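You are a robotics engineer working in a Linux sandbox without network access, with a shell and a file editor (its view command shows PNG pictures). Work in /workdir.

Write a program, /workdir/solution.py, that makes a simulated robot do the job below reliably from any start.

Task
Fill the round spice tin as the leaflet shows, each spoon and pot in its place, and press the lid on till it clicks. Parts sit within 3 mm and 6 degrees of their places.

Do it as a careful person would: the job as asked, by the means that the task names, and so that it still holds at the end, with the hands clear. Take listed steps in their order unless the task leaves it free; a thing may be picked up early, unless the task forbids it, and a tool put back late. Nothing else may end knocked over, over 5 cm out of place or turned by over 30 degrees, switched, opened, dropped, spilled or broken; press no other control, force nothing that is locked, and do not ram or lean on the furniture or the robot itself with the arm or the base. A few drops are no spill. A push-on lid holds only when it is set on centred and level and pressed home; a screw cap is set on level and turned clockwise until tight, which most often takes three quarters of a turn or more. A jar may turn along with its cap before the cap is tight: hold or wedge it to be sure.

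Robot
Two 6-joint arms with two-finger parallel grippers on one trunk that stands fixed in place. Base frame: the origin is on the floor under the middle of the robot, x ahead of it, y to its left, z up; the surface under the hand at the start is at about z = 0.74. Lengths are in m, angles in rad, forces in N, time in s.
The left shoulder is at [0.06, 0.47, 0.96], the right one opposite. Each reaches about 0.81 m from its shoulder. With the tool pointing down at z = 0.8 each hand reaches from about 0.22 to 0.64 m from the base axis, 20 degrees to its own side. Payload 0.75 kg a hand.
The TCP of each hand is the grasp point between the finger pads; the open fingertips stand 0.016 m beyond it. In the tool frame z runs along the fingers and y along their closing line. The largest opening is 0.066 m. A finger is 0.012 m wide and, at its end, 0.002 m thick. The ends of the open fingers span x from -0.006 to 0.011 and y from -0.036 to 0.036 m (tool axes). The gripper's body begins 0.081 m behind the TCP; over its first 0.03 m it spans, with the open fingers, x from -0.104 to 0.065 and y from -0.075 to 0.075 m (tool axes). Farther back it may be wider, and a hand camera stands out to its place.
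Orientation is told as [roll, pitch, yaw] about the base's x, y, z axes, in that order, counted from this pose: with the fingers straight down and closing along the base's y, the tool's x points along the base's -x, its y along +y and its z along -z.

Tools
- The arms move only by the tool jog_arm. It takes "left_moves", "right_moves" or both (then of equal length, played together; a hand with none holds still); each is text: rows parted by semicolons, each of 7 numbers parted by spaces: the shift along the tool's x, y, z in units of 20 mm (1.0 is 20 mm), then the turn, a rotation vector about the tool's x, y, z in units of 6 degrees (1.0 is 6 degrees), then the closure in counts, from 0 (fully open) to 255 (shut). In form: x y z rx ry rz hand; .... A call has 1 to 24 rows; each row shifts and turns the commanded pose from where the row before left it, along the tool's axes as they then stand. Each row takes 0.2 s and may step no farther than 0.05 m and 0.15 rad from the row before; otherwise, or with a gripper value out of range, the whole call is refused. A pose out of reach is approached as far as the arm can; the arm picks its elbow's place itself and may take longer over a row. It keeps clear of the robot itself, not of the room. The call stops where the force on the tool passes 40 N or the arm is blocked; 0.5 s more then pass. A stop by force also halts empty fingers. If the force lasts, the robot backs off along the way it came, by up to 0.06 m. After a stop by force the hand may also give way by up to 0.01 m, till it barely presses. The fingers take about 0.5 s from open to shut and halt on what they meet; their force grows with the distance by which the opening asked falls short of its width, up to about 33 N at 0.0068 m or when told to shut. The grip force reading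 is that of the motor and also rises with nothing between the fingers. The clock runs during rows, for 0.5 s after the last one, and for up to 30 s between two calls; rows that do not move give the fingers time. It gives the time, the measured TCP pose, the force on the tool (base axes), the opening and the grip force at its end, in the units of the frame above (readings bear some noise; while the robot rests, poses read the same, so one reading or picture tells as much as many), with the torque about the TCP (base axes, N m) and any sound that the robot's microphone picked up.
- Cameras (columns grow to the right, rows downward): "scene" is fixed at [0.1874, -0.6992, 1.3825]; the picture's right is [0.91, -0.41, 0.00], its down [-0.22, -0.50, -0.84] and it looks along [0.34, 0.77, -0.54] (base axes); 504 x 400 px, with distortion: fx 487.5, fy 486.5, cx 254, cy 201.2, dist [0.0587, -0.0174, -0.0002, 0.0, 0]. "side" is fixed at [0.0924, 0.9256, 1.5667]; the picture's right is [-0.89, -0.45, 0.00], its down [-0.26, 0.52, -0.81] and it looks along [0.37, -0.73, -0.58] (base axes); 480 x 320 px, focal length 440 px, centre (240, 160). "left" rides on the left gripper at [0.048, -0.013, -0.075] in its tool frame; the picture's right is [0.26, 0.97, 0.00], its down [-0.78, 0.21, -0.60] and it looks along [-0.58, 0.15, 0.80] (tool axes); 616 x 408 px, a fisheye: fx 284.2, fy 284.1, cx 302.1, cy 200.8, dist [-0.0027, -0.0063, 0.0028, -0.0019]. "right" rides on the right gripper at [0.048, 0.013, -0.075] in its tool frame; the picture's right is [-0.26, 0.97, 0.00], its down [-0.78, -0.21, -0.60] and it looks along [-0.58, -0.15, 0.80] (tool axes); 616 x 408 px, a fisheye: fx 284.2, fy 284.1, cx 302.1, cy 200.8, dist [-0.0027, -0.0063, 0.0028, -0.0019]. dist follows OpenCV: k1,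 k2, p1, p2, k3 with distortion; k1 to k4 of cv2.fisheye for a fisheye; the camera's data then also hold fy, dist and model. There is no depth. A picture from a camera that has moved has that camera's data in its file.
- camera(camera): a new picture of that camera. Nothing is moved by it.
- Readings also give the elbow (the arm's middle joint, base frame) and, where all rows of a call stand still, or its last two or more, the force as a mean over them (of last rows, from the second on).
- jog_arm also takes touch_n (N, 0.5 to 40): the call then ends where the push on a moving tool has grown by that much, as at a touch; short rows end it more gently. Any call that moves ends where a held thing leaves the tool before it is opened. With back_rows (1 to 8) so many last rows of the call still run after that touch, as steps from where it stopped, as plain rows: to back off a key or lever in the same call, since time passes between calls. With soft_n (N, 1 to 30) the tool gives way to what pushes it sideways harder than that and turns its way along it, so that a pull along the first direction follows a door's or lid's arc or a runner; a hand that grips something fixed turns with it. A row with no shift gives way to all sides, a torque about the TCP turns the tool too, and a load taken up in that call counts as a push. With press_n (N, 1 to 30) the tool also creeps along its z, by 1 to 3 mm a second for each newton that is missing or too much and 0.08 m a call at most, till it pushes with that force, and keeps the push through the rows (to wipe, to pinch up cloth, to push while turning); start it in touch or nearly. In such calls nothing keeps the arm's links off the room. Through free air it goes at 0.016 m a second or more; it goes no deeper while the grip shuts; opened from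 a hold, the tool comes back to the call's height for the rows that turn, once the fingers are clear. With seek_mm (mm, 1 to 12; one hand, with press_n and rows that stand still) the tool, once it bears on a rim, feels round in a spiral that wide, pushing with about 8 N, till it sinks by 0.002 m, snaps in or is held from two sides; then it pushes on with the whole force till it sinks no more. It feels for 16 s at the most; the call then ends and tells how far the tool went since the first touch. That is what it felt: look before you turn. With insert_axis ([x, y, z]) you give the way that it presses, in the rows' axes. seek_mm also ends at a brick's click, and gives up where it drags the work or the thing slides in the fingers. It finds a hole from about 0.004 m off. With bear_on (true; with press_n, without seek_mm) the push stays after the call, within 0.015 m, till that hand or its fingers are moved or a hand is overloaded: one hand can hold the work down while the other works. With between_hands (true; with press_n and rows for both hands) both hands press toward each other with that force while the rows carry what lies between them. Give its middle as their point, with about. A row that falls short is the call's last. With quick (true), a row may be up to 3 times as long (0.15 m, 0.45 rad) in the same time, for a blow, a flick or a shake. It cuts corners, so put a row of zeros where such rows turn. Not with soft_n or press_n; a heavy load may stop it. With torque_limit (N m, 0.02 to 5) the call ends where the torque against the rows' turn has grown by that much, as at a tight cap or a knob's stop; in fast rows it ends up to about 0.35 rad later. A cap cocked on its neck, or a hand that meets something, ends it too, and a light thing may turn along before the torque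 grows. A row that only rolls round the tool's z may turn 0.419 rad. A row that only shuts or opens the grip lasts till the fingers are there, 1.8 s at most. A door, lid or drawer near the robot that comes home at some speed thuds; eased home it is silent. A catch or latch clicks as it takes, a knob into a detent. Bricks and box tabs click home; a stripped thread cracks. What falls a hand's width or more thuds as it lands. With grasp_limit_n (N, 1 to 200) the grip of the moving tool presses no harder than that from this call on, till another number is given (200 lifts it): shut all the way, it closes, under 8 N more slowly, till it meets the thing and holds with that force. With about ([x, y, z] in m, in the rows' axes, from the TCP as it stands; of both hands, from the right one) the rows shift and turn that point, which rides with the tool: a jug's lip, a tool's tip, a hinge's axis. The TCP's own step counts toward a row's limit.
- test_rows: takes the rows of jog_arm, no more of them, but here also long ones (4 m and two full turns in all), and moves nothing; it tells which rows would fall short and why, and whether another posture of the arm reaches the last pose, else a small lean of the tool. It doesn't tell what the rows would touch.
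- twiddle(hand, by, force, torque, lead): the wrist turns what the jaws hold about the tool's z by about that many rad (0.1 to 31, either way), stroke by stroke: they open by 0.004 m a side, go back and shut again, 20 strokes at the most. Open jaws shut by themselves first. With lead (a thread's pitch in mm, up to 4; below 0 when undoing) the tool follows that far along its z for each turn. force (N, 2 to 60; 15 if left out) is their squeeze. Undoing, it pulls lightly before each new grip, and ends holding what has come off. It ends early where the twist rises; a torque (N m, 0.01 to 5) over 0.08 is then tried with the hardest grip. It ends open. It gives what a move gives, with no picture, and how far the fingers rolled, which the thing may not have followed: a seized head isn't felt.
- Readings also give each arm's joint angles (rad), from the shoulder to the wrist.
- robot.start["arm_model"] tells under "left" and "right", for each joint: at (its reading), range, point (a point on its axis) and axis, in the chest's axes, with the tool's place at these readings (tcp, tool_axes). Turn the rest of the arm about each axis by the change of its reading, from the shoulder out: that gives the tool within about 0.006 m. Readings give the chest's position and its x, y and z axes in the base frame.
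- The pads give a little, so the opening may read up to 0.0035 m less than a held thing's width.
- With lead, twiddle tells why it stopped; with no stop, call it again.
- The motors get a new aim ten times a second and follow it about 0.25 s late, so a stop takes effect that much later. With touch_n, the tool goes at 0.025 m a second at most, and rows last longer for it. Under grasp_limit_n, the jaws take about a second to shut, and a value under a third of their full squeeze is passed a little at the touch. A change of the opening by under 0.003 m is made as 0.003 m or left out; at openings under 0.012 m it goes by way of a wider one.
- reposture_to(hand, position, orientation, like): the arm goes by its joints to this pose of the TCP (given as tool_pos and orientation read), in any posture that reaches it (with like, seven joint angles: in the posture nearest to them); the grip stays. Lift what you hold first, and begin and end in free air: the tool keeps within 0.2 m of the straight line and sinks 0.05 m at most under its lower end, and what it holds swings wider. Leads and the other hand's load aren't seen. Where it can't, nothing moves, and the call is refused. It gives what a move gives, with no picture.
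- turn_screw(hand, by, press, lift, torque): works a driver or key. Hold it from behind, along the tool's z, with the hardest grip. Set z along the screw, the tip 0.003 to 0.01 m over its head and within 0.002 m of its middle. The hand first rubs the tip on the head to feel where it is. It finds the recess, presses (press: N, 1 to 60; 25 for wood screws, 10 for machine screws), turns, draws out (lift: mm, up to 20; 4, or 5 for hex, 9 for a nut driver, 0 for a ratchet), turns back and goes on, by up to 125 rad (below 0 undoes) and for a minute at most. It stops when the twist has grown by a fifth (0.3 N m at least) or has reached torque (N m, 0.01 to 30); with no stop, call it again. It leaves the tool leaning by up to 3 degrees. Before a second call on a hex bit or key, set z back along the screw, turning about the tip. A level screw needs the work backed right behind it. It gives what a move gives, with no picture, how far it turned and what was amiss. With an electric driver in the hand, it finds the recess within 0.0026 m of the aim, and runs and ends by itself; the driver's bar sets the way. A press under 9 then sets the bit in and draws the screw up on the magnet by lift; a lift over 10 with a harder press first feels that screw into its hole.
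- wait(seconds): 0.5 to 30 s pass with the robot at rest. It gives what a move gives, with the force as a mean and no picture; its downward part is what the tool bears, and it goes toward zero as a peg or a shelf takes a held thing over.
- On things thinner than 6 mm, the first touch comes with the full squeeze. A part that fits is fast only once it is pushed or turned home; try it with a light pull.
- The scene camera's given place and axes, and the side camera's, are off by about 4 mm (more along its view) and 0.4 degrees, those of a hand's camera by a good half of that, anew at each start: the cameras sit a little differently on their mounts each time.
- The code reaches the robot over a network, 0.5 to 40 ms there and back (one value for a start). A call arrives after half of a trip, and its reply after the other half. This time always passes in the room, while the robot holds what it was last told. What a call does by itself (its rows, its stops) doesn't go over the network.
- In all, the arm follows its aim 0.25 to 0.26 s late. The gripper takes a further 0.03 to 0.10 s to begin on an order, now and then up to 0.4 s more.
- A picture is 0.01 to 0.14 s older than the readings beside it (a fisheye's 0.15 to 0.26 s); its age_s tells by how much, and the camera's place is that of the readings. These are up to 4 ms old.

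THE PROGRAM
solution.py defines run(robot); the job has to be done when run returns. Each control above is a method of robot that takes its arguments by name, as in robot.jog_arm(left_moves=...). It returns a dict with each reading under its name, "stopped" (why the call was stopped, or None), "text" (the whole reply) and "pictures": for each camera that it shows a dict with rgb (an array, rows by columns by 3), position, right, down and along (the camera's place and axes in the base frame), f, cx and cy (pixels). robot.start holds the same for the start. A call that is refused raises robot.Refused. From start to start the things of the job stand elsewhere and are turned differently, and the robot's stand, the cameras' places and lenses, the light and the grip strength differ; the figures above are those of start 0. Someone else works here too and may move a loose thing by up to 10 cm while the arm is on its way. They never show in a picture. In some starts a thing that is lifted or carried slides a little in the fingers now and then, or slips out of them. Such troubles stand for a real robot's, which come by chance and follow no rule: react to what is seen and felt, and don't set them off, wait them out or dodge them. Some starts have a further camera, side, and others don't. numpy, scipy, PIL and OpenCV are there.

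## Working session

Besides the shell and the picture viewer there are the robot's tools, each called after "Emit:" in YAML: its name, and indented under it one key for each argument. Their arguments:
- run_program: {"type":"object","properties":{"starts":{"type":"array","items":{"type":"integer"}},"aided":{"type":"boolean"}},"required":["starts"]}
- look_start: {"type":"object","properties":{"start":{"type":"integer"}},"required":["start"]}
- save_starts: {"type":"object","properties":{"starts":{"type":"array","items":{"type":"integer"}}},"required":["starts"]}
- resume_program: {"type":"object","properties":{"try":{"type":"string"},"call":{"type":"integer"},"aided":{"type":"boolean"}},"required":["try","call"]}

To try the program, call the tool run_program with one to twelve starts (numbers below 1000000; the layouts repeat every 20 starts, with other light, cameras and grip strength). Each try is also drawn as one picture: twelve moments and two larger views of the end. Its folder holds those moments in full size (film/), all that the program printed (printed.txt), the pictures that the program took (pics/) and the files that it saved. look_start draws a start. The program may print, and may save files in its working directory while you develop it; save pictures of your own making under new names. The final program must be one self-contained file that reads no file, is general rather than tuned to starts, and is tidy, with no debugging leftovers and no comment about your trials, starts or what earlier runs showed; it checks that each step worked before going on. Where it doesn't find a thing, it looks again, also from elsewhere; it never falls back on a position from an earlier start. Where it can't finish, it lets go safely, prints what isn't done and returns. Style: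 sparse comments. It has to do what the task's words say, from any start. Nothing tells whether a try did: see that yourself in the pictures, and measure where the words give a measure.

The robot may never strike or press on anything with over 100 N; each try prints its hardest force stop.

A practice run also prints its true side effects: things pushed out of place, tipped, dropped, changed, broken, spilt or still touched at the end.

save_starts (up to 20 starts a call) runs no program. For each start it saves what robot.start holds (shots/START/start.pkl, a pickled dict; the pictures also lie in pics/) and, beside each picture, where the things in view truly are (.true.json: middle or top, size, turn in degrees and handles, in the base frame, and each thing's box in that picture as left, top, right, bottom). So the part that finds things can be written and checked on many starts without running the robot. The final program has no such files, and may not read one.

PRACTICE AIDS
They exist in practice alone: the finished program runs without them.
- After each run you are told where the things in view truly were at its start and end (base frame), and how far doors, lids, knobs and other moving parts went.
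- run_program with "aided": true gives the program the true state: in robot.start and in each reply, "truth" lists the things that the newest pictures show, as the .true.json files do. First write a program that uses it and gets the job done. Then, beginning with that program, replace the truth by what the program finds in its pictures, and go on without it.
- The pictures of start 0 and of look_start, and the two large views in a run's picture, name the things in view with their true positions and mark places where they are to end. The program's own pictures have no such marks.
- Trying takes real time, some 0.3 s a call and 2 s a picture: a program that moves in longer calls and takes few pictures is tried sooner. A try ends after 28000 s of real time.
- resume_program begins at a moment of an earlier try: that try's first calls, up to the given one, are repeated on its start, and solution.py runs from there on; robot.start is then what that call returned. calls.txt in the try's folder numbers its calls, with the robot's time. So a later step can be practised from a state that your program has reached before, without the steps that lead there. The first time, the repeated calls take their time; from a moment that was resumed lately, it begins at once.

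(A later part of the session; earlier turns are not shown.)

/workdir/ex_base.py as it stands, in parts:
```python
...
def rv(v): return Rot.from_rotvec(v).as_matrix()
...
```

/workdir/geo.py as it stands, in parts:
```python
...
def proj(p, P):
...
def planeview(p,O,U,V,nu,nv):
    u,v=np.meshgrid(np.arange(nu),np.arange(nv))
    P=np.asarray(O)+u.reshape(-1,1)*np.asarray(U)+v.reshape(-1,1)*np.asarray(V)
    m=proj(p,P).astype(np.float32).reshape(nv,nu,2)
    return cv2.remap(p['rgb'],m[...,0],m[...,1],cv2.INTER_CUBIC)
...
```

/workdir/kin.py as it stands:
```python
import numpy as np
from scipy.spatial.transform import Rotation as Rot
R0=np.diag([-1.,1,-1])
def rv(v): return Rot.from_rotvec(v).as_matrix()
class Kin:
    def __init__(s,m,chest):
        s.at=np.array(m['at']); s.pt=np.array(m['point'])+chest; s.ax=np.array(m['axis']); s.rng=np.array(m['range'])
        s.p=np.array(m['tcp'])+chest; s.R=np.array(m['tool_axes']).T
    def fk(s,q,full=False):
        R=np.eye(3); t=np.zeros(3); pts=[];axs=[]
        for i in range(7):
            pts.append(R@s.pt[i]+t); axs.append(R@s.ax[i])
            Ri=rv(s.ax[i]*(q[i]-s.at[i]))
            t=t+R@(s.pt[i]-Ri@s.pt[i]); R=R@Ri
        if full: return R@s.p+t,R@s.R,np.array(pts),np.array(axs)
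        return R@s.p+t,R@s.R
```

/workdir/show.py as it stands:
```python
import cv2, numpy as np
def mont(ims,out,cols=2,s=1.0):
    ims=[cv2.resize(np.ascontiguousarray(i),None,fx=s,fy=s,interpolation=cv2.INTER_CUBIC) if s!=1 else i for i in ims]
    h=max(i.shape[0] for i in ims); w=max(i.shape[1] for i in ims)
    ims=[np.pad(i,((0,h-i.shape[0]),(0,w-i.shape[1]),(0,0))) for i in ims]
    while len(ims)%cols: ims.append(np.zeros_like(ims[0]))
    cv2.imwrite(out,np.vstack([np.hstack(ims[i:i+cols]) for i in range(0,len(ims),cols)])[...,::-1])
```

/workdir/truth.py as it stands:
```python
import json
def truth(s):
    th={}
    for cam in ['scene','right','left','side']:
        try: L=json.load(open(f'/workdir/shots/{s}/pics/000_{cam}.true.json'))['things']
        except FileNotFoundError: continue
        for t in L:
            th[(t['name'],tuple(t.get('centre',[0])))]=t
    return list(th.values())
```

View /workdir/v/a.png

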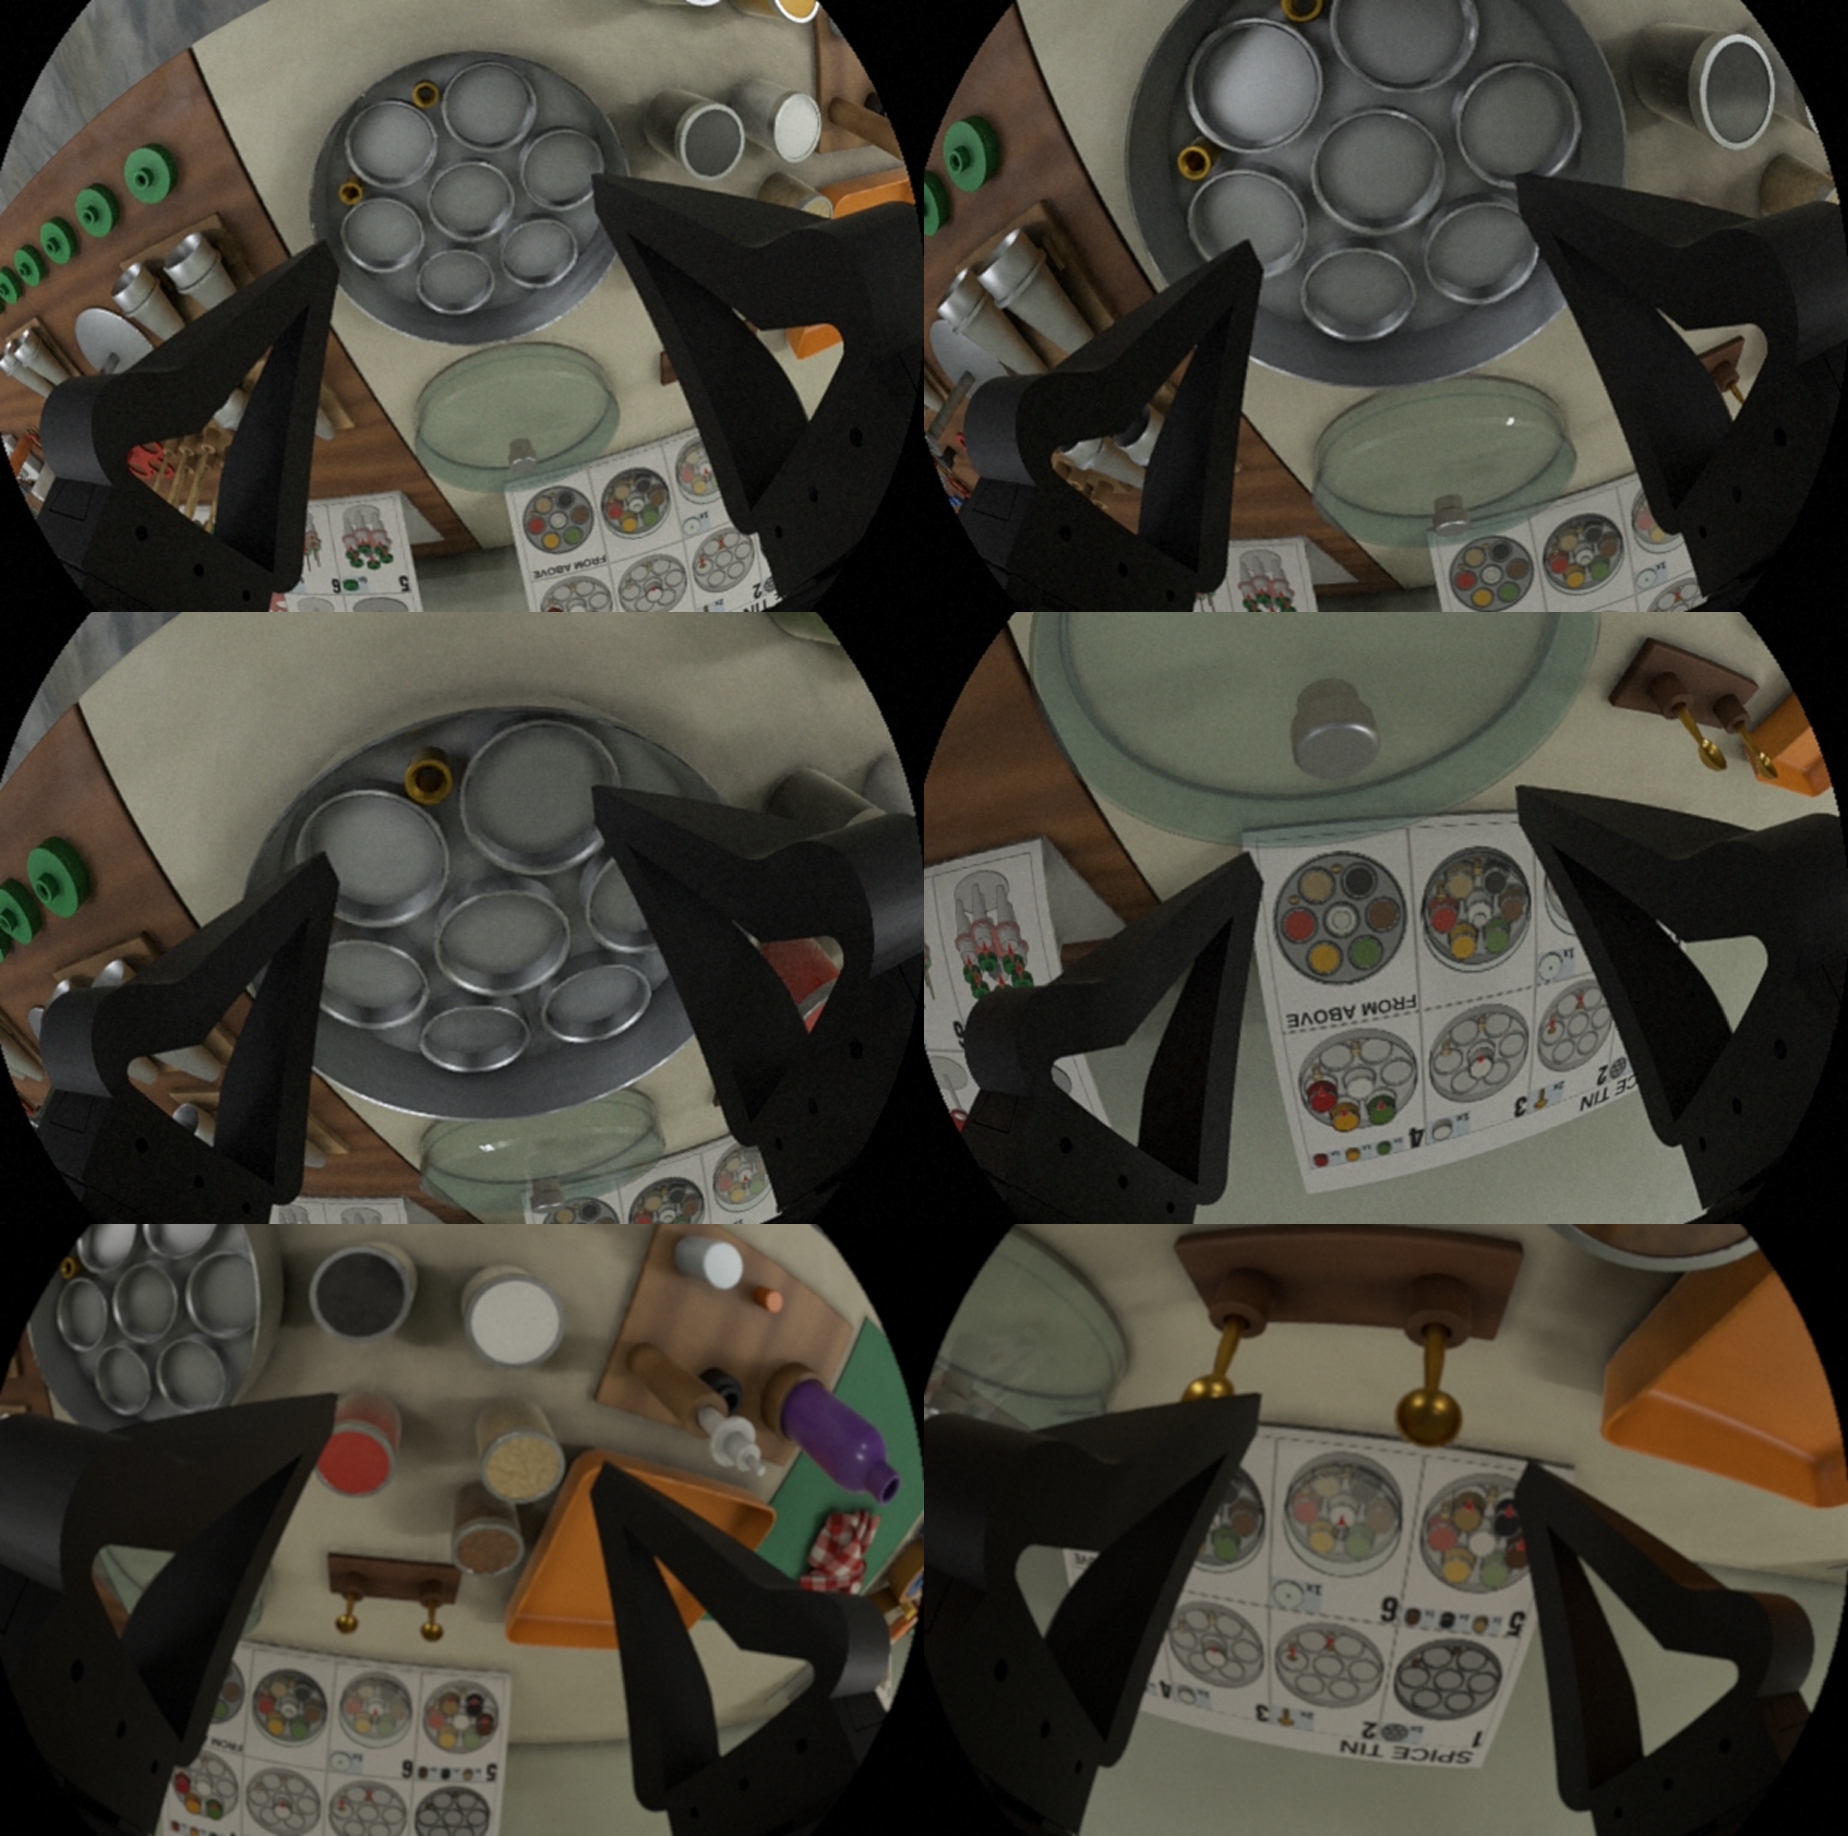

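View /workdir/v/b.png

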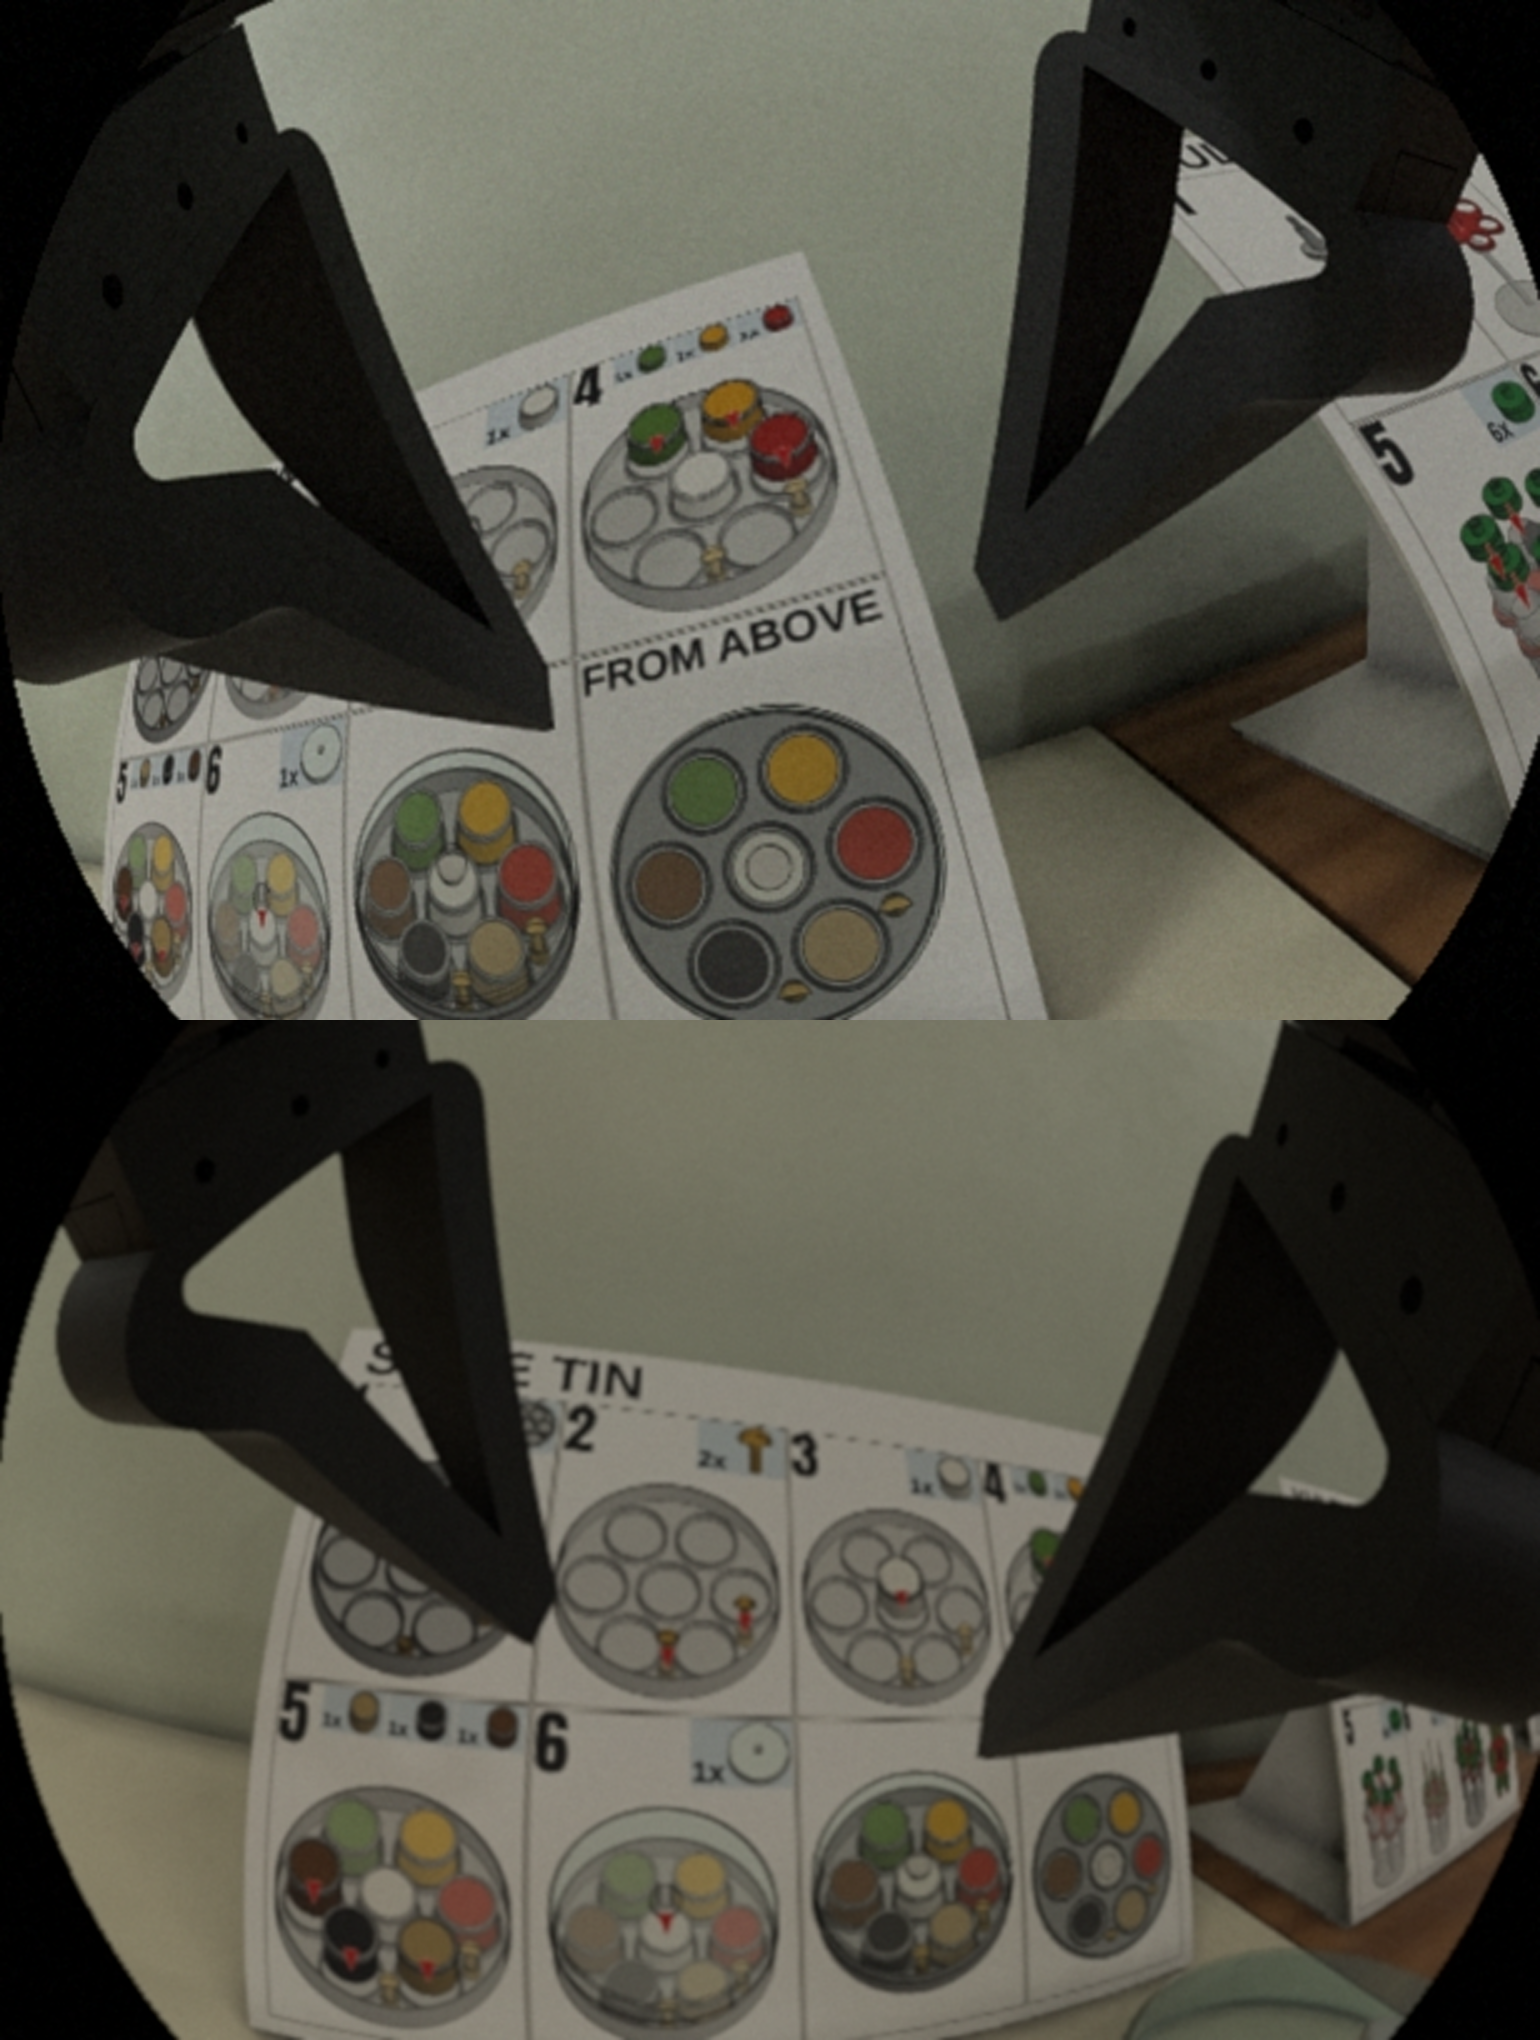

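```bash
cd /workdir; python3 -c "
import pickle, numpy as np
from show import *
L=pickle.load(open('runs/003_start0/log.pkl','rb'))
P={e['tag']:list(e['r']['pictures'].values())[0]['rgb'] for e in L if 'taken' in e['r']}
b=lambda x:np.clip(x*1.7,0,255).astype(np.uint8)
mont([b(P['spoons2'][30:160,270:400]),b(P['lid2'][0:130,450:580]),b(P['sock82'][60:190,240:370]),b(P['lid2'][20:150,210:340]),b(P['tin84'][0:130,470:600]),b(P['leaf'][0:130,220:350][::-1,::-1]),b(P['g255'][80:210,260:390]),b(P['g200'][80:210,260:390])],'v/a.png',4,3.5)
"
```

```text
(no output)
```

View /workdir/v/a.png

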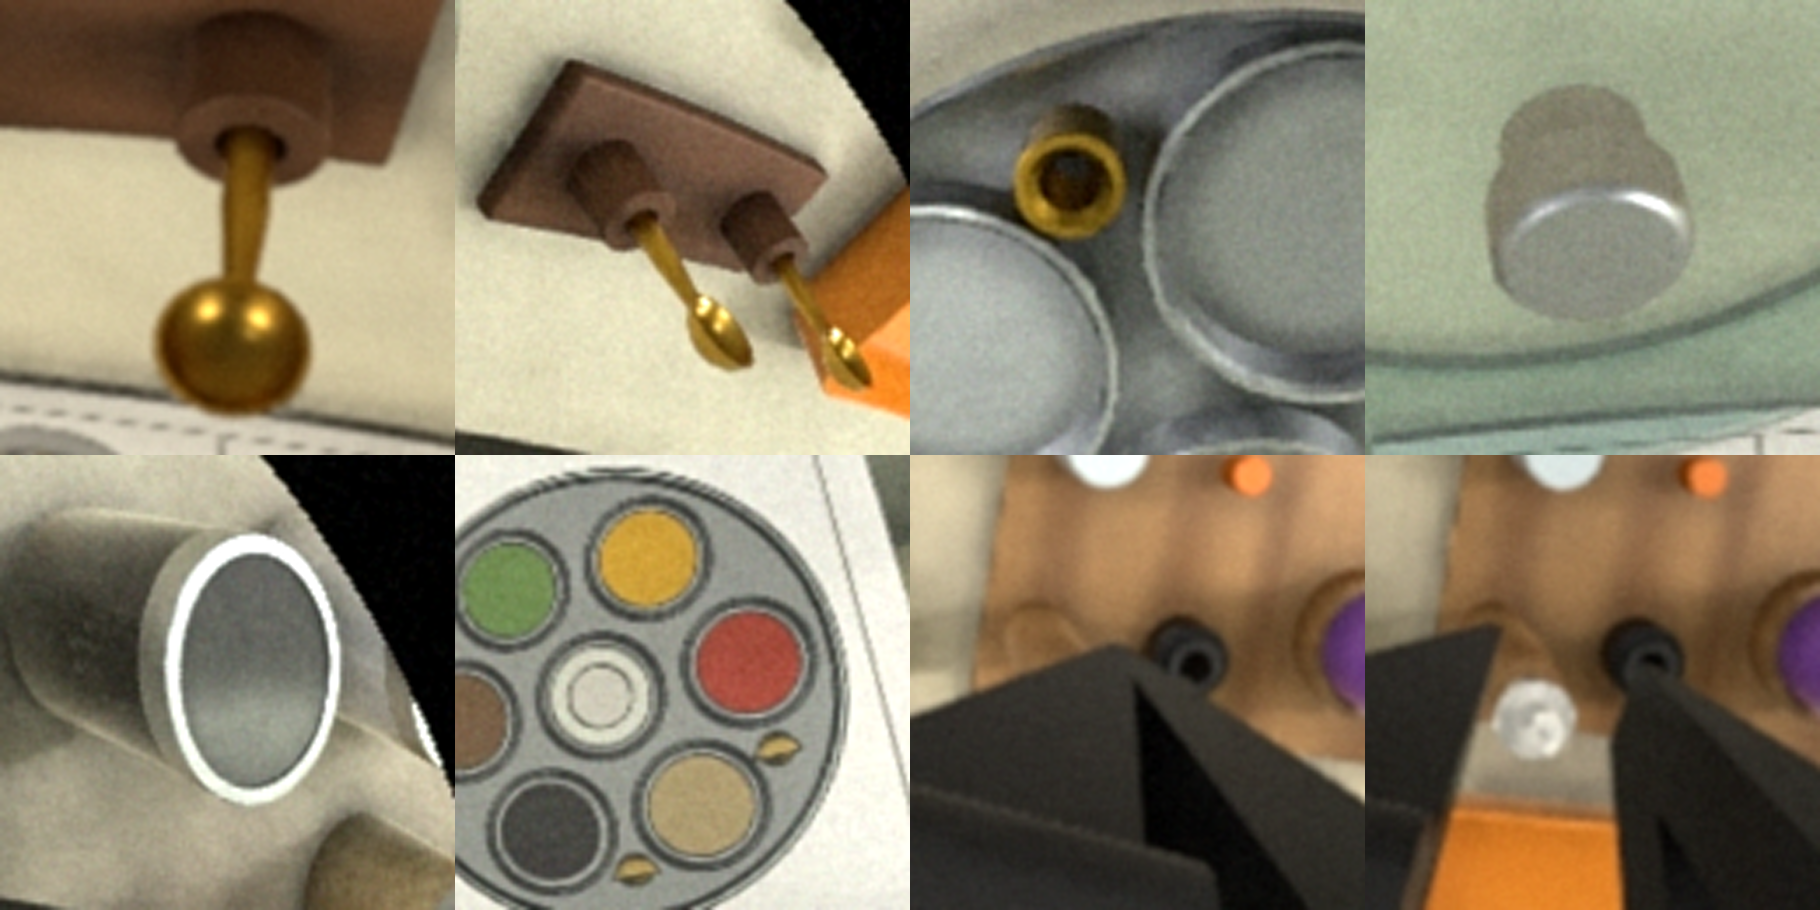

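```bash
cd /workdir; cat > reach.py <<'E'
import numpy as np
from truth import *
SH={'L':np.array([0.06,0.47,0.96]),'R':np.array([0.06,-0.47,0.96])}
L1=np.hypot(0.3,0.0596); A1=np.arctan2(0.0596,0.3)
def q24(h,w):
    d=w-SH[h]; r=np.hypot(d[0],d[1]); D=np.linalg.norm(d)
    if D>L1+0.3: return 9,0
    a=np.arccos((L1**2+D*D-0.09)/(2*L1*D)); q2=np.arctan2(r,d[2])-a-A1
    b=np.pi-np.arccos((L1**2+0.09-D*D)/(2*L1*0.3))
    return q2,b+A1
def mintilt(h,p,beyond=0.0,lim=1.19):
    d=p-SH[h]; az=np.arctan2(d[1],d[0]); best=(9,None)
    for t in range(0,85):
        z=np.array([np.sin(np.radians(t))*np.cos(az),np.sin(np.radians(t))*np.sin(az),-np.cos(np.radians(t))])
        q2,q4=q24(h,p-z*(0.2+beyond))
        if q2<lim and q4>0.45: return t
        best=min(best,(round(q2,2),t))
    return best
if __name__=='__main__':
  for s in range(20):
    T=truth(s); o=[]
    tin=[t for t in T if t['name']=='spice tin'][0]
    for t in T:
        if t['name']=='spice spoon':
            p=np.array(t['centre'][:2]+[0.782]); o.append((round(np.hypot(*(p-SH['L'])[:2]),3),mintilt('L',p,0.008)))
            yaw=t['yaw']
    a=np.radians(tin['yaw']); c=np.array(tin['centre'][:2])
    so=[mintilt('L',np.r_[c+0.08*np.array([np.cos(a+b),np.sin(a+b)]),0.78],0.008) for b in np.radians([-90,-30])]
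    pots={t['name'][:3]:mintilt('R',np.array(t['centre'][:2]+[0.785])) for t in T if t['name'].endswith(' pot')}
    rings={n:mintilt('L',np.r_[c+0.064*(n!='sal')*np.array([np.cos(a+np.radians(b)),np.sin(a+np.radians(b))]),0.787]) for n,b in dict(sal=0,chi=0,tur=60,car=120,cum=180,pep=240,cor=300).items()}
    lid=[t for t in T if t['name']=='spice tin lid'][0]
    f=lambda x: x if isinstance(x,int) else '--'
    print(s,'spoon',[(float(a),b if isinstance(b,int) else (float(b[0]),b[1])) for a,b in o],'dyaw',tin['yaw']-yaw,'sock',[f(x) for x in so],'lid',mintilt('R',np.array(lid['centre'][:2]+[0.797])),' '.join(f"{k}:R{f(pots[k])}/L{f(rings[k])}" for k in rings))
E
python3 reach.py
```

```text
Traceback (most recent call last):
  File "/workdir/reach.py", line 25, in <module>
    p=np.array(t['centre'][:2]+[0.782]); o.append((round(np.hypot(*(p-SH['L'])[:2]),3),mintilt('L',p,0.008)))
                                                                                       ~~~~~~~^^^^^^^^^^^^^
  File "/workdir/reach.py", line 17, in mintilt
    best=min(best,(round(q2,2),t))
TypeError: '<' not supported between instances of 'int' and 'NoneType'
```

```bash
cd /workdir; sed -i 's/best=(9,None)/best=(9,-1)/' reach.py; python3 reach.py
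```

```text
0 spoon [(0.685, 26), (0.728, 42)] dyaw 1.0 sock [17, 46] lid 30 sal:R25/L28 chi:R25/L-- tur:R13/L57 car:R0/L28 cum:R--/L10 pep:R5/L11 cor:R--/L31
1 spoon [(0.707, 33), (0.746, 53)] dyaw 3.0 sock [14, 41] lid 21 sal:R31/L23 chi:R27/L48 tur:R19/L44 car:R0/L21 cum:R--/L5 pep:R7/L8 cor:R52/L27
2 spoon [(0.666, 19), (0.711, 35)] dyaw -9.0 sock [14, 41] lid 20 sal:R29/L26 chi:R21/L52 tur:R24/L52 car:R0/L27 cum:R--/L9 pep:R2/L9 cor:R62/L27
3 spoon [(0.693, 28), (0.734, 45)] dyaw 8.0 sock [19, 50] lid 27 sal:R33/L27 chi:R33/L-- tur:R13/L49 car:R0/L24 cum:R--/L8 pep:R14/L12 cor:R55/L33
4 spoon [(0.693, 28), (0.726, 41)] dyaw -5.0 sock [11, 37] lid 29 sal:R27/L27 chi:R23/L49 tur:R17/L61 car:R0/L31 cum:R--/L11 pep:R2/L8 cor:R47/L24
5 spoon [(0.706, 33), (0.737, 47)] dyaw 2.0 sock [12, 39] lid 24 sal:R33/L25 chi:R26/L50 tur:R18/L52 car:R0/L27 cum:R--/L9 pep:R10/L8 cor:R56/L26
6 spoon [(0.702, 31), (0.721, 39)] dyaw 8.0 sock [9, 34] lid 24 sal:R29/L24 chi:R23/L44 tur:R20/L50 car:R0/L28 cum:R--/L9 pep:R6/L6 cor:R--/L22
7 spoon [(0.681, 24), (0.729, 42)] dyaw -16.0 sock [9, 34] lid 27 sal:R33/L22 chi:R27/L43 tur:R11/L45 car:R0/L25 cum:R--/L6 pep:R9/L4 cor:R44/L21
8 spoon [(0.679, 24), (0.737, 47)] dyaw -25.0 sock [11, 37] lid 18 sal:R24/L23 chi:R33/L46 tur:R15/L46 car:R0/L24 cum:R--/L6 pep:R10/L6 cor:R45/L24
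9 spoon [(0.706, 33), (0.757, (1.22, 59))] dyaw -11.0 sock [14, 41] lid 27 sal:R31/L25 chi:R20/L51 tur:R17/L49 car:R0/L25 cum:R--/L8 pep:R7/L8 cor:R50/L27
10 spoon [(0.692, 28), (0.728, 42)] dyaw 11.0 sock [16, 45] lid 21 sal:R30/L25 chi:R22/L54 tur:R9/L47 car:R0/L23 cum:R--/L7 pep:R9/L10 cor:R--/L30
11 spoon [(0.666, 20), (0.705, 32)] dyaw -9.0 sock [7, 31] lid 27 sal:R33/L21 chi:R22/L40 tur:R14/L44 car:R0/L24 cum:R--/L5 pep:R12/L3 cor:R--/L19
12 spoon [(0.691, 28), (0.737, 47)] dyaw 0.0 sock [16, 45] lid 27 sal:R28/L25 chi:R17/L53 tur:R15/L46 car:R0/L22 cum:R--/L6 pep:R3/L10 cor:R--/L29
13 spoon [(0.673, 22), (0.724, 40)] dyaw -10.0 sock [10, 36] lid 24 sal:R23/L21 chi:R21/L43 tur:R18/L42 car:R0/L21 cum:R--/L4 pep:R6/L5 cor:R--/L23
14 spoon [(0.667, 20), (0.714, 36)] dyaw -13.0 sock [15, 44] lid 27 sal:R34/L28 chi:R26/L62 tur:R11/L-- car:R0/L29 cum:R--/L11 pep:R3/L11 cor:R47/L29
15 spoon [(0.703, 32), (0.728, 42)] dyaw 11.0 sock [10, 35] lid 31 sal:R36/L21 chi:R21/L43 tur:R13/L43 car:R0/L22 cum:R40/L4 pep:R9/L5 cor:R--/L22
16 spoon [(0.703, 32), (0.754, (1.2, 59))] dyaw -19.0 sock [12, 39] lid 30 sal:R26/L27 chi:R23/L52 tur:R12/L60 car:R0/L30 cum:R--/L11 pep:R5/L9 cor:R--/L26
17 spoon [(0.707, 33), (0.737, 47)] dyaw 1.0 sock [6, 31] lid 23 sal:R38/L20 chi:R22/L39 tur:R16/L42 car:R0/L23 cum:R--/L5 pep:R6/L2 cor:R47/L18
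18 spoon [(0.706, 33), (0.725, 41)] dyaw 7.0 sock [10, 35] lid 27 sal:R28/L25 chi:R23/L47 tur:R20/L56 car:R0/L31 cum:R--/L11 pep:R10/L7 cor:R47/L23
19 spoon [(0.677, 23), (0.695, 29)] dyaw 17.0 sock [17, 48] lid 27 sal:R28/L31 chi:R17/L-- tur:R21/L-- car:R0/L33 cum:R--/L13 pep:R6/L13 cor:R44/L32
```

```bash
cd /workdir; cat > fit1.py <<'E'
import pickle, numpy as np, cv2
from scipy.optimize import least_squares
from scipy.ndimage import map_coordinates, gaussian_filter
from geo import *; from kin import *; from show import *
np.set_printoptions(precision=4,suppress=True,linewidth=150)
L=pickle.load(open('runs/003_start0/log.pkl','rb'))
P={e['tag']:list(e['r']['pictures'].values())[0] for e in L if 'taken' in e['r']}
C=np.array([0.422,-0.116,0]); Y=np.radians(-85)
def moved(p,x):
    q=dict(p); R=rv(x[3:6])
    q['position']=p['position']+x[:3]
    for k in ['right','down','along']: q[k]=R@p[k]
    return q
def W(r,a,z): return C+np.array([r*np.cos(Y+a),r*np.sin(Y+a),z])
def circ(c,r,n=48):
    a=np.arange(n)*2*np.pi/n; u=np.c_[np.cos(a),np.sin(a),0*a]; return c+r*u,u
def centres(pitch,z): return [W(0,0,z)]+[W(pitch,k*np.pi/3,z) for k in range(6)]
man={'tin92':([(470,200),(382,235),(455,282),(540,252),(562,168),(487,105),(392,143)],(0,0)),
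     'tin84':([(1377,170),(1247,225),(1358,293),(1482,250),(1518,124),(1404,22),(1255,85)],(924,0)),
     'sock82':([(502,940),(365,983),(474,1038),(595,1003),(640,900),(541,797),(372,858)],(0,612))}
if __name__=='__main__':
  X={}
  for k,(uv,o) in man.items():
    uv=(np.array(uv)-o+0.5)/1.5-0.5
    f=lambda x:np.r_[(proj(moved(P[k],x),np.array(centres(0.064,0.755)))-uv).ravel(),x[:3]*100,x[3:]*10]
    r=least_squares(f,np.zeros(6)); X[k]=r.x; print(k,r.x[:3]*1000,np.degrees(r.x[3:]),np.abs(r.fun).max())
  g=np.array([0.064,0.755,0.0275,0.1])
  for it in range(6):
    obs={}
    for k in X:
        p=moved(P[k],X[k]); I=gaussian_filter(P[k]['rgb'].astype(float).mean(2),0.7); o=[]
        for ci,c in enumerate(centres(g[0],g[1])+[W(0,0,0.784)]):
            rad=g[2] if ci<7 else 0.1
            pts,u=circ(c,rad,48 if ci<7 else 160); a=proj(p,pts); t=proj(p,pts+1e-4*np.cross([0,0,1],u))-a; n=np.c_[t[:,1],-t[:,0]]; n/=np.linalg.norm(n,axis=1)[:,None]
            n*=np.sign(((proj(p,pts+1e-4*u)-a)*n).sum(1))[:,None]
            s=np.arange(-5,5.01,0.25)*(1 if it<3 else 0.6)
            S=lambda d:map_coordinates(I,[a[:,1,None]+(s+d)*n[:,1,None],a[:,0,None]+(s+d)*n[:,0,None]],order=1)
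            resp=S(0)-0.5*(S(2)+S(-2)) if ci<7 else S(1)-S(-1)
            j=resp.argmax(1); ok=(resp.max(1)>(5 if ci<7 else 12))&(S(0).min(1)>35)&(j>0)&(j<len(s)-1)
            o.append((ci,u[ok],(a+s[j][:,None]*n)[ok],n[ok]))
        obs[k]=o
    def f(v):
        out=[]
        for i,k in enumerate(X):
            p=moved(P[k],v[3+6*i:9+6*i]); cs=centres(v[0],v[1])+[W(0,0,0.784)]
            for ci,u,a,n in obs[k]: out.append(((proj(p,cs[ci]+u*(v[2] if ci<7 else 0.1))-a)*n).sum(1))
        return np.concatenate(out)
    r=least_squares(f,np.r_[g[:3],np.concatenate(list(X.values()))],loss='cauchy',f_scale=0.5,x_scale=1e-3)
    g[:3]=r.x[:3]
    for i,k in enumerate(X): X[k]=r.x[3+6*i:9+6*i]
    print(g,np.median(np.abs(r.fun)),len(r.fun))
  ims=[]
  for k in X:
    print(k,X[k][:3]*1000,np.degrees(X[k][3:]))
    p=moved(P[k],X[k])
    ims.append(np.clip(planeview(p,W(0,0,g[1])+[0.11,0.11,0],[0,-0.00035,0],[-0.00035,0,0],630,630)*1.6,0,255).astype(np.uint8))
  mont(ims,'v/a.png',3)
  pickle.dump((g,X),open('fit1.pkl','wb'))
E
python3 fit1.py
```

```text
tin92 [ 2.9904 -0.8016 11.2631] [ 2.6238  0.8236 -1.6153] 1.1330668760752474
tin84 [-4.5192 -0.7855 10.779 ] [ 3.1893 -0.182  -1.4218] 1.0779030345109781
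sock82 [9.6224 0.7076 8.1198] [ 2.8216  0.8503 -1.2564] 2.5695248007457394
[0.0647 0.7571 0.0275 0.1   ] 0.3463390291586978 1162
[0.0647 0.7571 0.0276 0.1   ] 0.3192929518940314 1148
[0.0648 0.7571 0.0276 0.1   ] 0.27076581140045874 1144
[0.0647 0.7571 0.0276 0.1   ] 0.31193142964843795 1202
[0.0648 0.7571 0.0276 0.1   ] 0.30661711893559307 1198
[0.0648 0.757  0.0276 0.1   ] 0.30371395462293255 1199
tin92 [-3.452  -1.0623 13.7913] [ 2.6052 -0.1018 -1.2281]
tin84 [-6.7153  1.4881 11.405 ] [ 2.5764 -0.5306 -1.2855]
sock82 [6.3309 2.8082 4.9361] [ 2.2401 -0.4019 -1.837 ]
```

View /workdir/v/a.png

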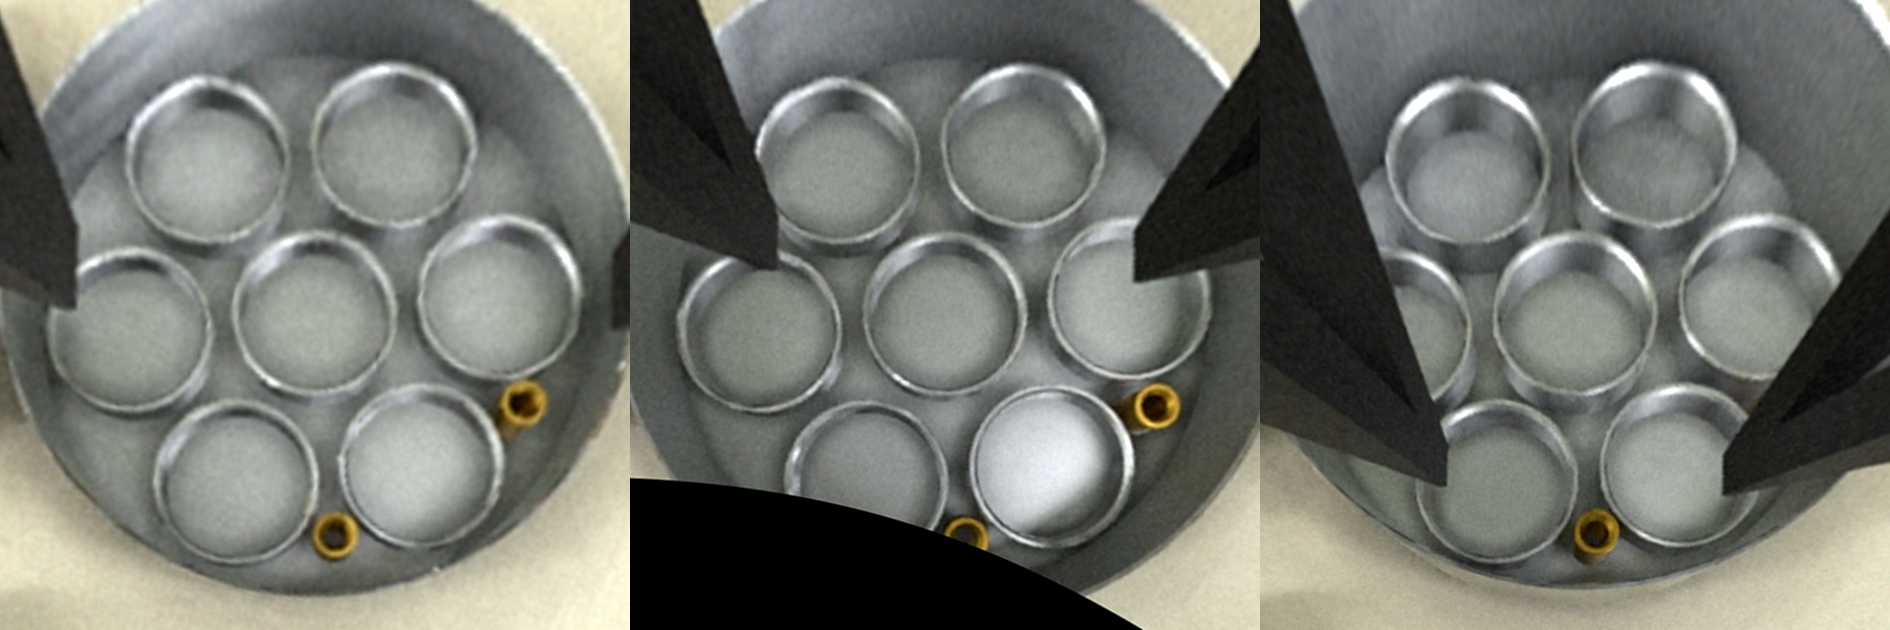

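```bash
cd /workdir; cat >> kin.py <<'E'
    def jac(s,q):
        p,R,pts,axs=s.fk(q,True)
        return np.vstack([np.cross(axs,p-pts).T,axs.T])
    def ik(s,p,R,q):
        q=np.array(q,float)
        for _ in range(30):
            a,B=s.fk(q); e=np.r_[p-a,Rot.from_matrix(R@B.T).as_rotvec()]
            if np.abs(e).max()<1e-6: break
            q+=np.linalg.pinv(s.jac(q),1e-4)@e*min(1,0.2/np.abs(e).max())
        return q
E
python3 -c "
import pickle, numpy as np
from kin import *
np.set_printoptions(precision=1,suppress=True,linewidth=150)
L=pickle.load(open('runs/003_start0/log.pkl','rb'))
st=L[0]['r']; K={h:Kin(st['arm_model'][h],np.array(st['chest position'])) for h in ['left','right']}
I=[0,1,3,4,5,6]; q0=None
for e in L[1:]:
    if 'taken' in e['r']: continue
    h=e['h']; r=e['r']; q=r[h+'_joint angles']
    qm=K[h].ik(np.array(r[h+'_tool_pos']),Rot.from_euler('xyz',r[h+'_orientation']).as_matrix()@R0,q); qc=K[h].ik(e['cp'],e['cR'],q)
    if q0 is None: q0=qm
    print('%-7s'%e['tag'],((qc-qm)*1000)[I],((qm-q0)*1000)[I]); q0=qm
" | head -58
```

```text
zero    [ 0.2 -0.2  0.3  1.4 -0.2  0.3] [0. 0. 0. 0. 0. 0.]
zero    [ 0.  -0.5  1.1  1.4 -0.7  0.1] [ 0.2  0.3 -0.8  0.   0.5  0.2]
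zero    [ 0.  -0.6  1.4  1.4 -1.   0.1] [-0.   0.  -0.4 -0.   0.3 -0. ]
above   [-0.9 13.1  5.4  1.  -5.8  0.9] [ -22.8  215.2  141.     2.  -381.9  -22.5]
zero    [-0.4 12.4  3.   1.  -2.8  1.3] [-0.4  0.7  2.4  0.  -3.1 -0.4]
zero    [-1.  11.7  3.5  2.4 -4.   0.3] [ 0.6  0.7 -0.5 -1.4  1.3  1. ]
x+1     [-1.8 10.1  0.1  2.1 -1.8 -0.4] [-0.9  3.7  0.   0.2 -0.9 -0.9]
x+1     [-0.4  8.5 -1.1  1.  -3.9  1.3] [-3.1  3.8 -2.2  1.1  3.3 -3.4]
x+1     [-1.8  9.2 -3.3  1.  -2.4 -0.1] [-0.2  1.4 -1.3  0.  -0.2 -0.2]
x+1     [-1.8  8.8 -4.1  1.  -1.2 -0.1] [-1.6  2.5 -2.7  0.   0.2 -1.6]
x+1     [-1.4 10.9 -7.6  1.   0.1  0.3] [-2.  0. -0.  0.  0. -2.]
x+1     [-3.3 11.4 -9.4  2.4 -0.1 -2. ] [ 0.2  1.7 -1.7 -1.4  1.5  0.7]
x-1     [-1.1  9.9 -6.5  1.   0.1  0.6] [-0.6 -0.6  0.7  1.4 -1.5 -1. ]
x-1     [ 0.6  7.2 -2.3  1.  -1.5  2.3] [-0.   0.5 -0.7  0.   0.3 -0. ]
x-1     [ 2.1  4.8  1.6  1.  -3.   3.8] [ 0.1  0.2 -0.4 -0.   0.2  0.1]
x-1     [ 3.5  2.9  4.7  1.  -4.2  5.2] [ 0.2 -0.2  0.3 -0.  -0.1  0.2]
x-1     [ 1.3  0.7  8.7  1.  -5.9  4. ] [ 3.8  0.1 -0.5 -0.   0.4  2.8]
x-1     [ 3.  -1.6 11.7  0.2 -7.3  5.9] [ 0.   0.2  0.4  0.8  0.1 -0.2]
z-1     [ 1.7 -0.4  8.   1.6 -6.3  3.2] [ 1.3 -0.2  5.5 -1.4 -3.8  2.7]
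z-1     [ 1.6 -0.2 10.8  1.6 -9.3  3.1] [ 0.1  0.8 -1.  -0.   0.1  0.1]
z-1     [ 1.7  1.  12.   1.  -9.5  3.4] [-0.1 -0.1  0.6  0.6 -2.6 -0.3]
z-1     [ 0.9  2.3 12.   2.1 -6.   2.3] [ 0.8 -0.2  1.7 -1.1 -6.4  1.1]
z-1     [ 0.7  3.3 12.9  2.1 -7.8  2.1] [ 0.2  0.1  0.9 -0.  -1.   0.2]
z-1     [ 0.8  3.5 14.7  2.1 -9.8  2.1] [-0.   0.9 -0.  -0.  -0.9 -0. ]
z+1     [ 0.6  2.9 11.5  2.1 -6.   1.9] [ 0.2 -0.5  1.5 -0.  -1.   0.2]
z+1     [ 1.1  1.  10.6  0.5 -4.6  3.9] [-0.5  0.7 -0.9  1.6  1.4 -2. ]
z+1     [ 1.1 -0.1  8.6  0.5 -1.4  3.9] [ 0.   0.1  0.2  0.  -0.3 -0. ]
z+1     [ 0.9 -1.1  6.3  0.5  1.8  3.7] [ 0.2 -0.1  0.5 -0.  -0.4  0.2]
z+1     [ 0.5 -3.   5.5  1.6 -1.2  4. ] [ 0.4  0.8 -1.  -1.   5.9 -0.2]
z+1     [ 0.4 -3.5  3.1  1.6  1.6  4. ] [ 0.  -0.6  0.6  0.   0.   0. ]
y+1     [ 1.8 -0.4 -1.4  1.6  3.2  5.4] [ 0.  -0.6  0.6  0.   0.   0. ]
y+1     [ 3.4  1.5 -4.2  0.7  1.9  7.2] [-0.2  0.6 -1.3  0.9  2.8 -0.5]
y+1     [ 4.8  3.7 -0.1  0.2 -0.8  6.7] [ 0.   0.3 -8.2  0.5  4.3  1.9]
y+1     [ 3.3  6.5 -3.2  1.   0.2  5. ] [ 2.9 -0.3 -0.9 -0.8  0.6  3.1]
y+1     [ 3.6  7.4 -3.3  1.  -0.7  5.3] [ 1.1  1.6 -4.  -0.   2.4  1.1]
y+1     [ 3.5  8.9 -3.9  1.  -1.5  5.2] [ 1.4  1.1 -3.5 -0.   2.4  1.4]
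y-1     [ 2.4  6.9 -0.4 -0.3 -1.5  4.5] [-0.3 -0.6  0.6  1.4 -1.5 -0.7]
y-1     [ 1.   4.   4.4 -0.3 -3.4  3.1] [-0.   0.5 -0.8 -0.   0.3 -0. ]
y-1     [-0.4  1.5  8.5 -0.3 -4.9  1.7] [0. 0. 0. 0. 0. 0.]
y-1     [-1.9 -2.  11.6  0.2 -6.8  0. ] [ 0.1  0.9  0.9 -0.6  0.3  0.3]
y-1     [ -3.2  -5.   13.7   1.4 -10.2  -1.6] [-0.1  0.5  1.9 -1.1  1.9  0.2]
y-1     [ -4.4  -7.4  17.1   1.4 -11.3  -2.8] [-0.1 -0.1  0.6 -0.  -0.4 -0.1]
low     [ -6.3   6.3  -1.3   0.8 -11.3  -4.7] [ -89.   221.2 -100.9    0.5 -115.4  -89.1]
low     [  3.7 -34.6  22.1   1.3 -13.9   7.1] [ 106.   -76.4  267.4   -0.3 -171.1  104.1]
low     [ -4.4 -23.1   5.4  -1.5  -5.1  -1.3] [-168.1  -71.2  124.4    2.7  -56.8 -167.7]
up      [  2.6  10.6 -11.4 -10.5   0.2   7.6] [  -7.3   19.8 -405.2 -252.7  109.3   95. ]
lid     [ -4.6  21.1 -31.6  -1.8  -1.2  -9.1] [-178.2  434.2 -476.8  176.6 -299.7 -669. ]
leaf    [ -1.8   4.8  -1.6 -24.2 -13.9  12.8] [ -51.4  266.6 -380.9 -342.1 -278.4  359.4]
leaf    [   -11.1   6619.5 -13331.9    246.5   6920.3   -238.7] [ -1.7   8.9 -16.9  23.2  19.2 -26.9]
back    [ -59.9   86.1 -452.6  114.6  585.3 -125.4] [  157.4 -1143.4  1552.1   278.6   349.8   229.2]
pots    [ -6.   13.1 -22.7   1.2   1.1  -2.2] [ 183.9  539.6 -928.8  113.6  616.2  114.4]
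spoons  [ -2.8   7.6   8.9  -6.5 -12.5  -1.8] [-226.2   67.5   82.9 -133.5 -763.2 -576.5]
spoons  [  5.    0.   -4.7 -12.5  11.9   9.7] [  55.   218.2 -102.7 -455.7  -44.3  704.9]
up      [ -3.7 -39.1  -9.8   2.4   6.2  -4.9] [ -59.3 -107.   -99.7  472.5  180.2 -738.4]
leaf    [   -46.3  -7244.5  14625.   12215.6  -7581.9 -12141.9] [ -48.   370.8 -746.7   -4.6  131.   -34. ]
back    [ -37.6   66.    94.8  -80.4 -387.8  -10.6] [ 224.2 -796.1  840.9  202.9  986.8  566.8]
grip    [ -39.7   66.5   93.7  -83.6 -392.7  -13.3] [ 2.1 -0.5  1.1  3.2  5.   2.6]
grip    [ -40.    67.5   93.5  -82.3 -392.   -13.3] [ 0.3 -1.   0.2 -1.4 -0.7  0. ]
```

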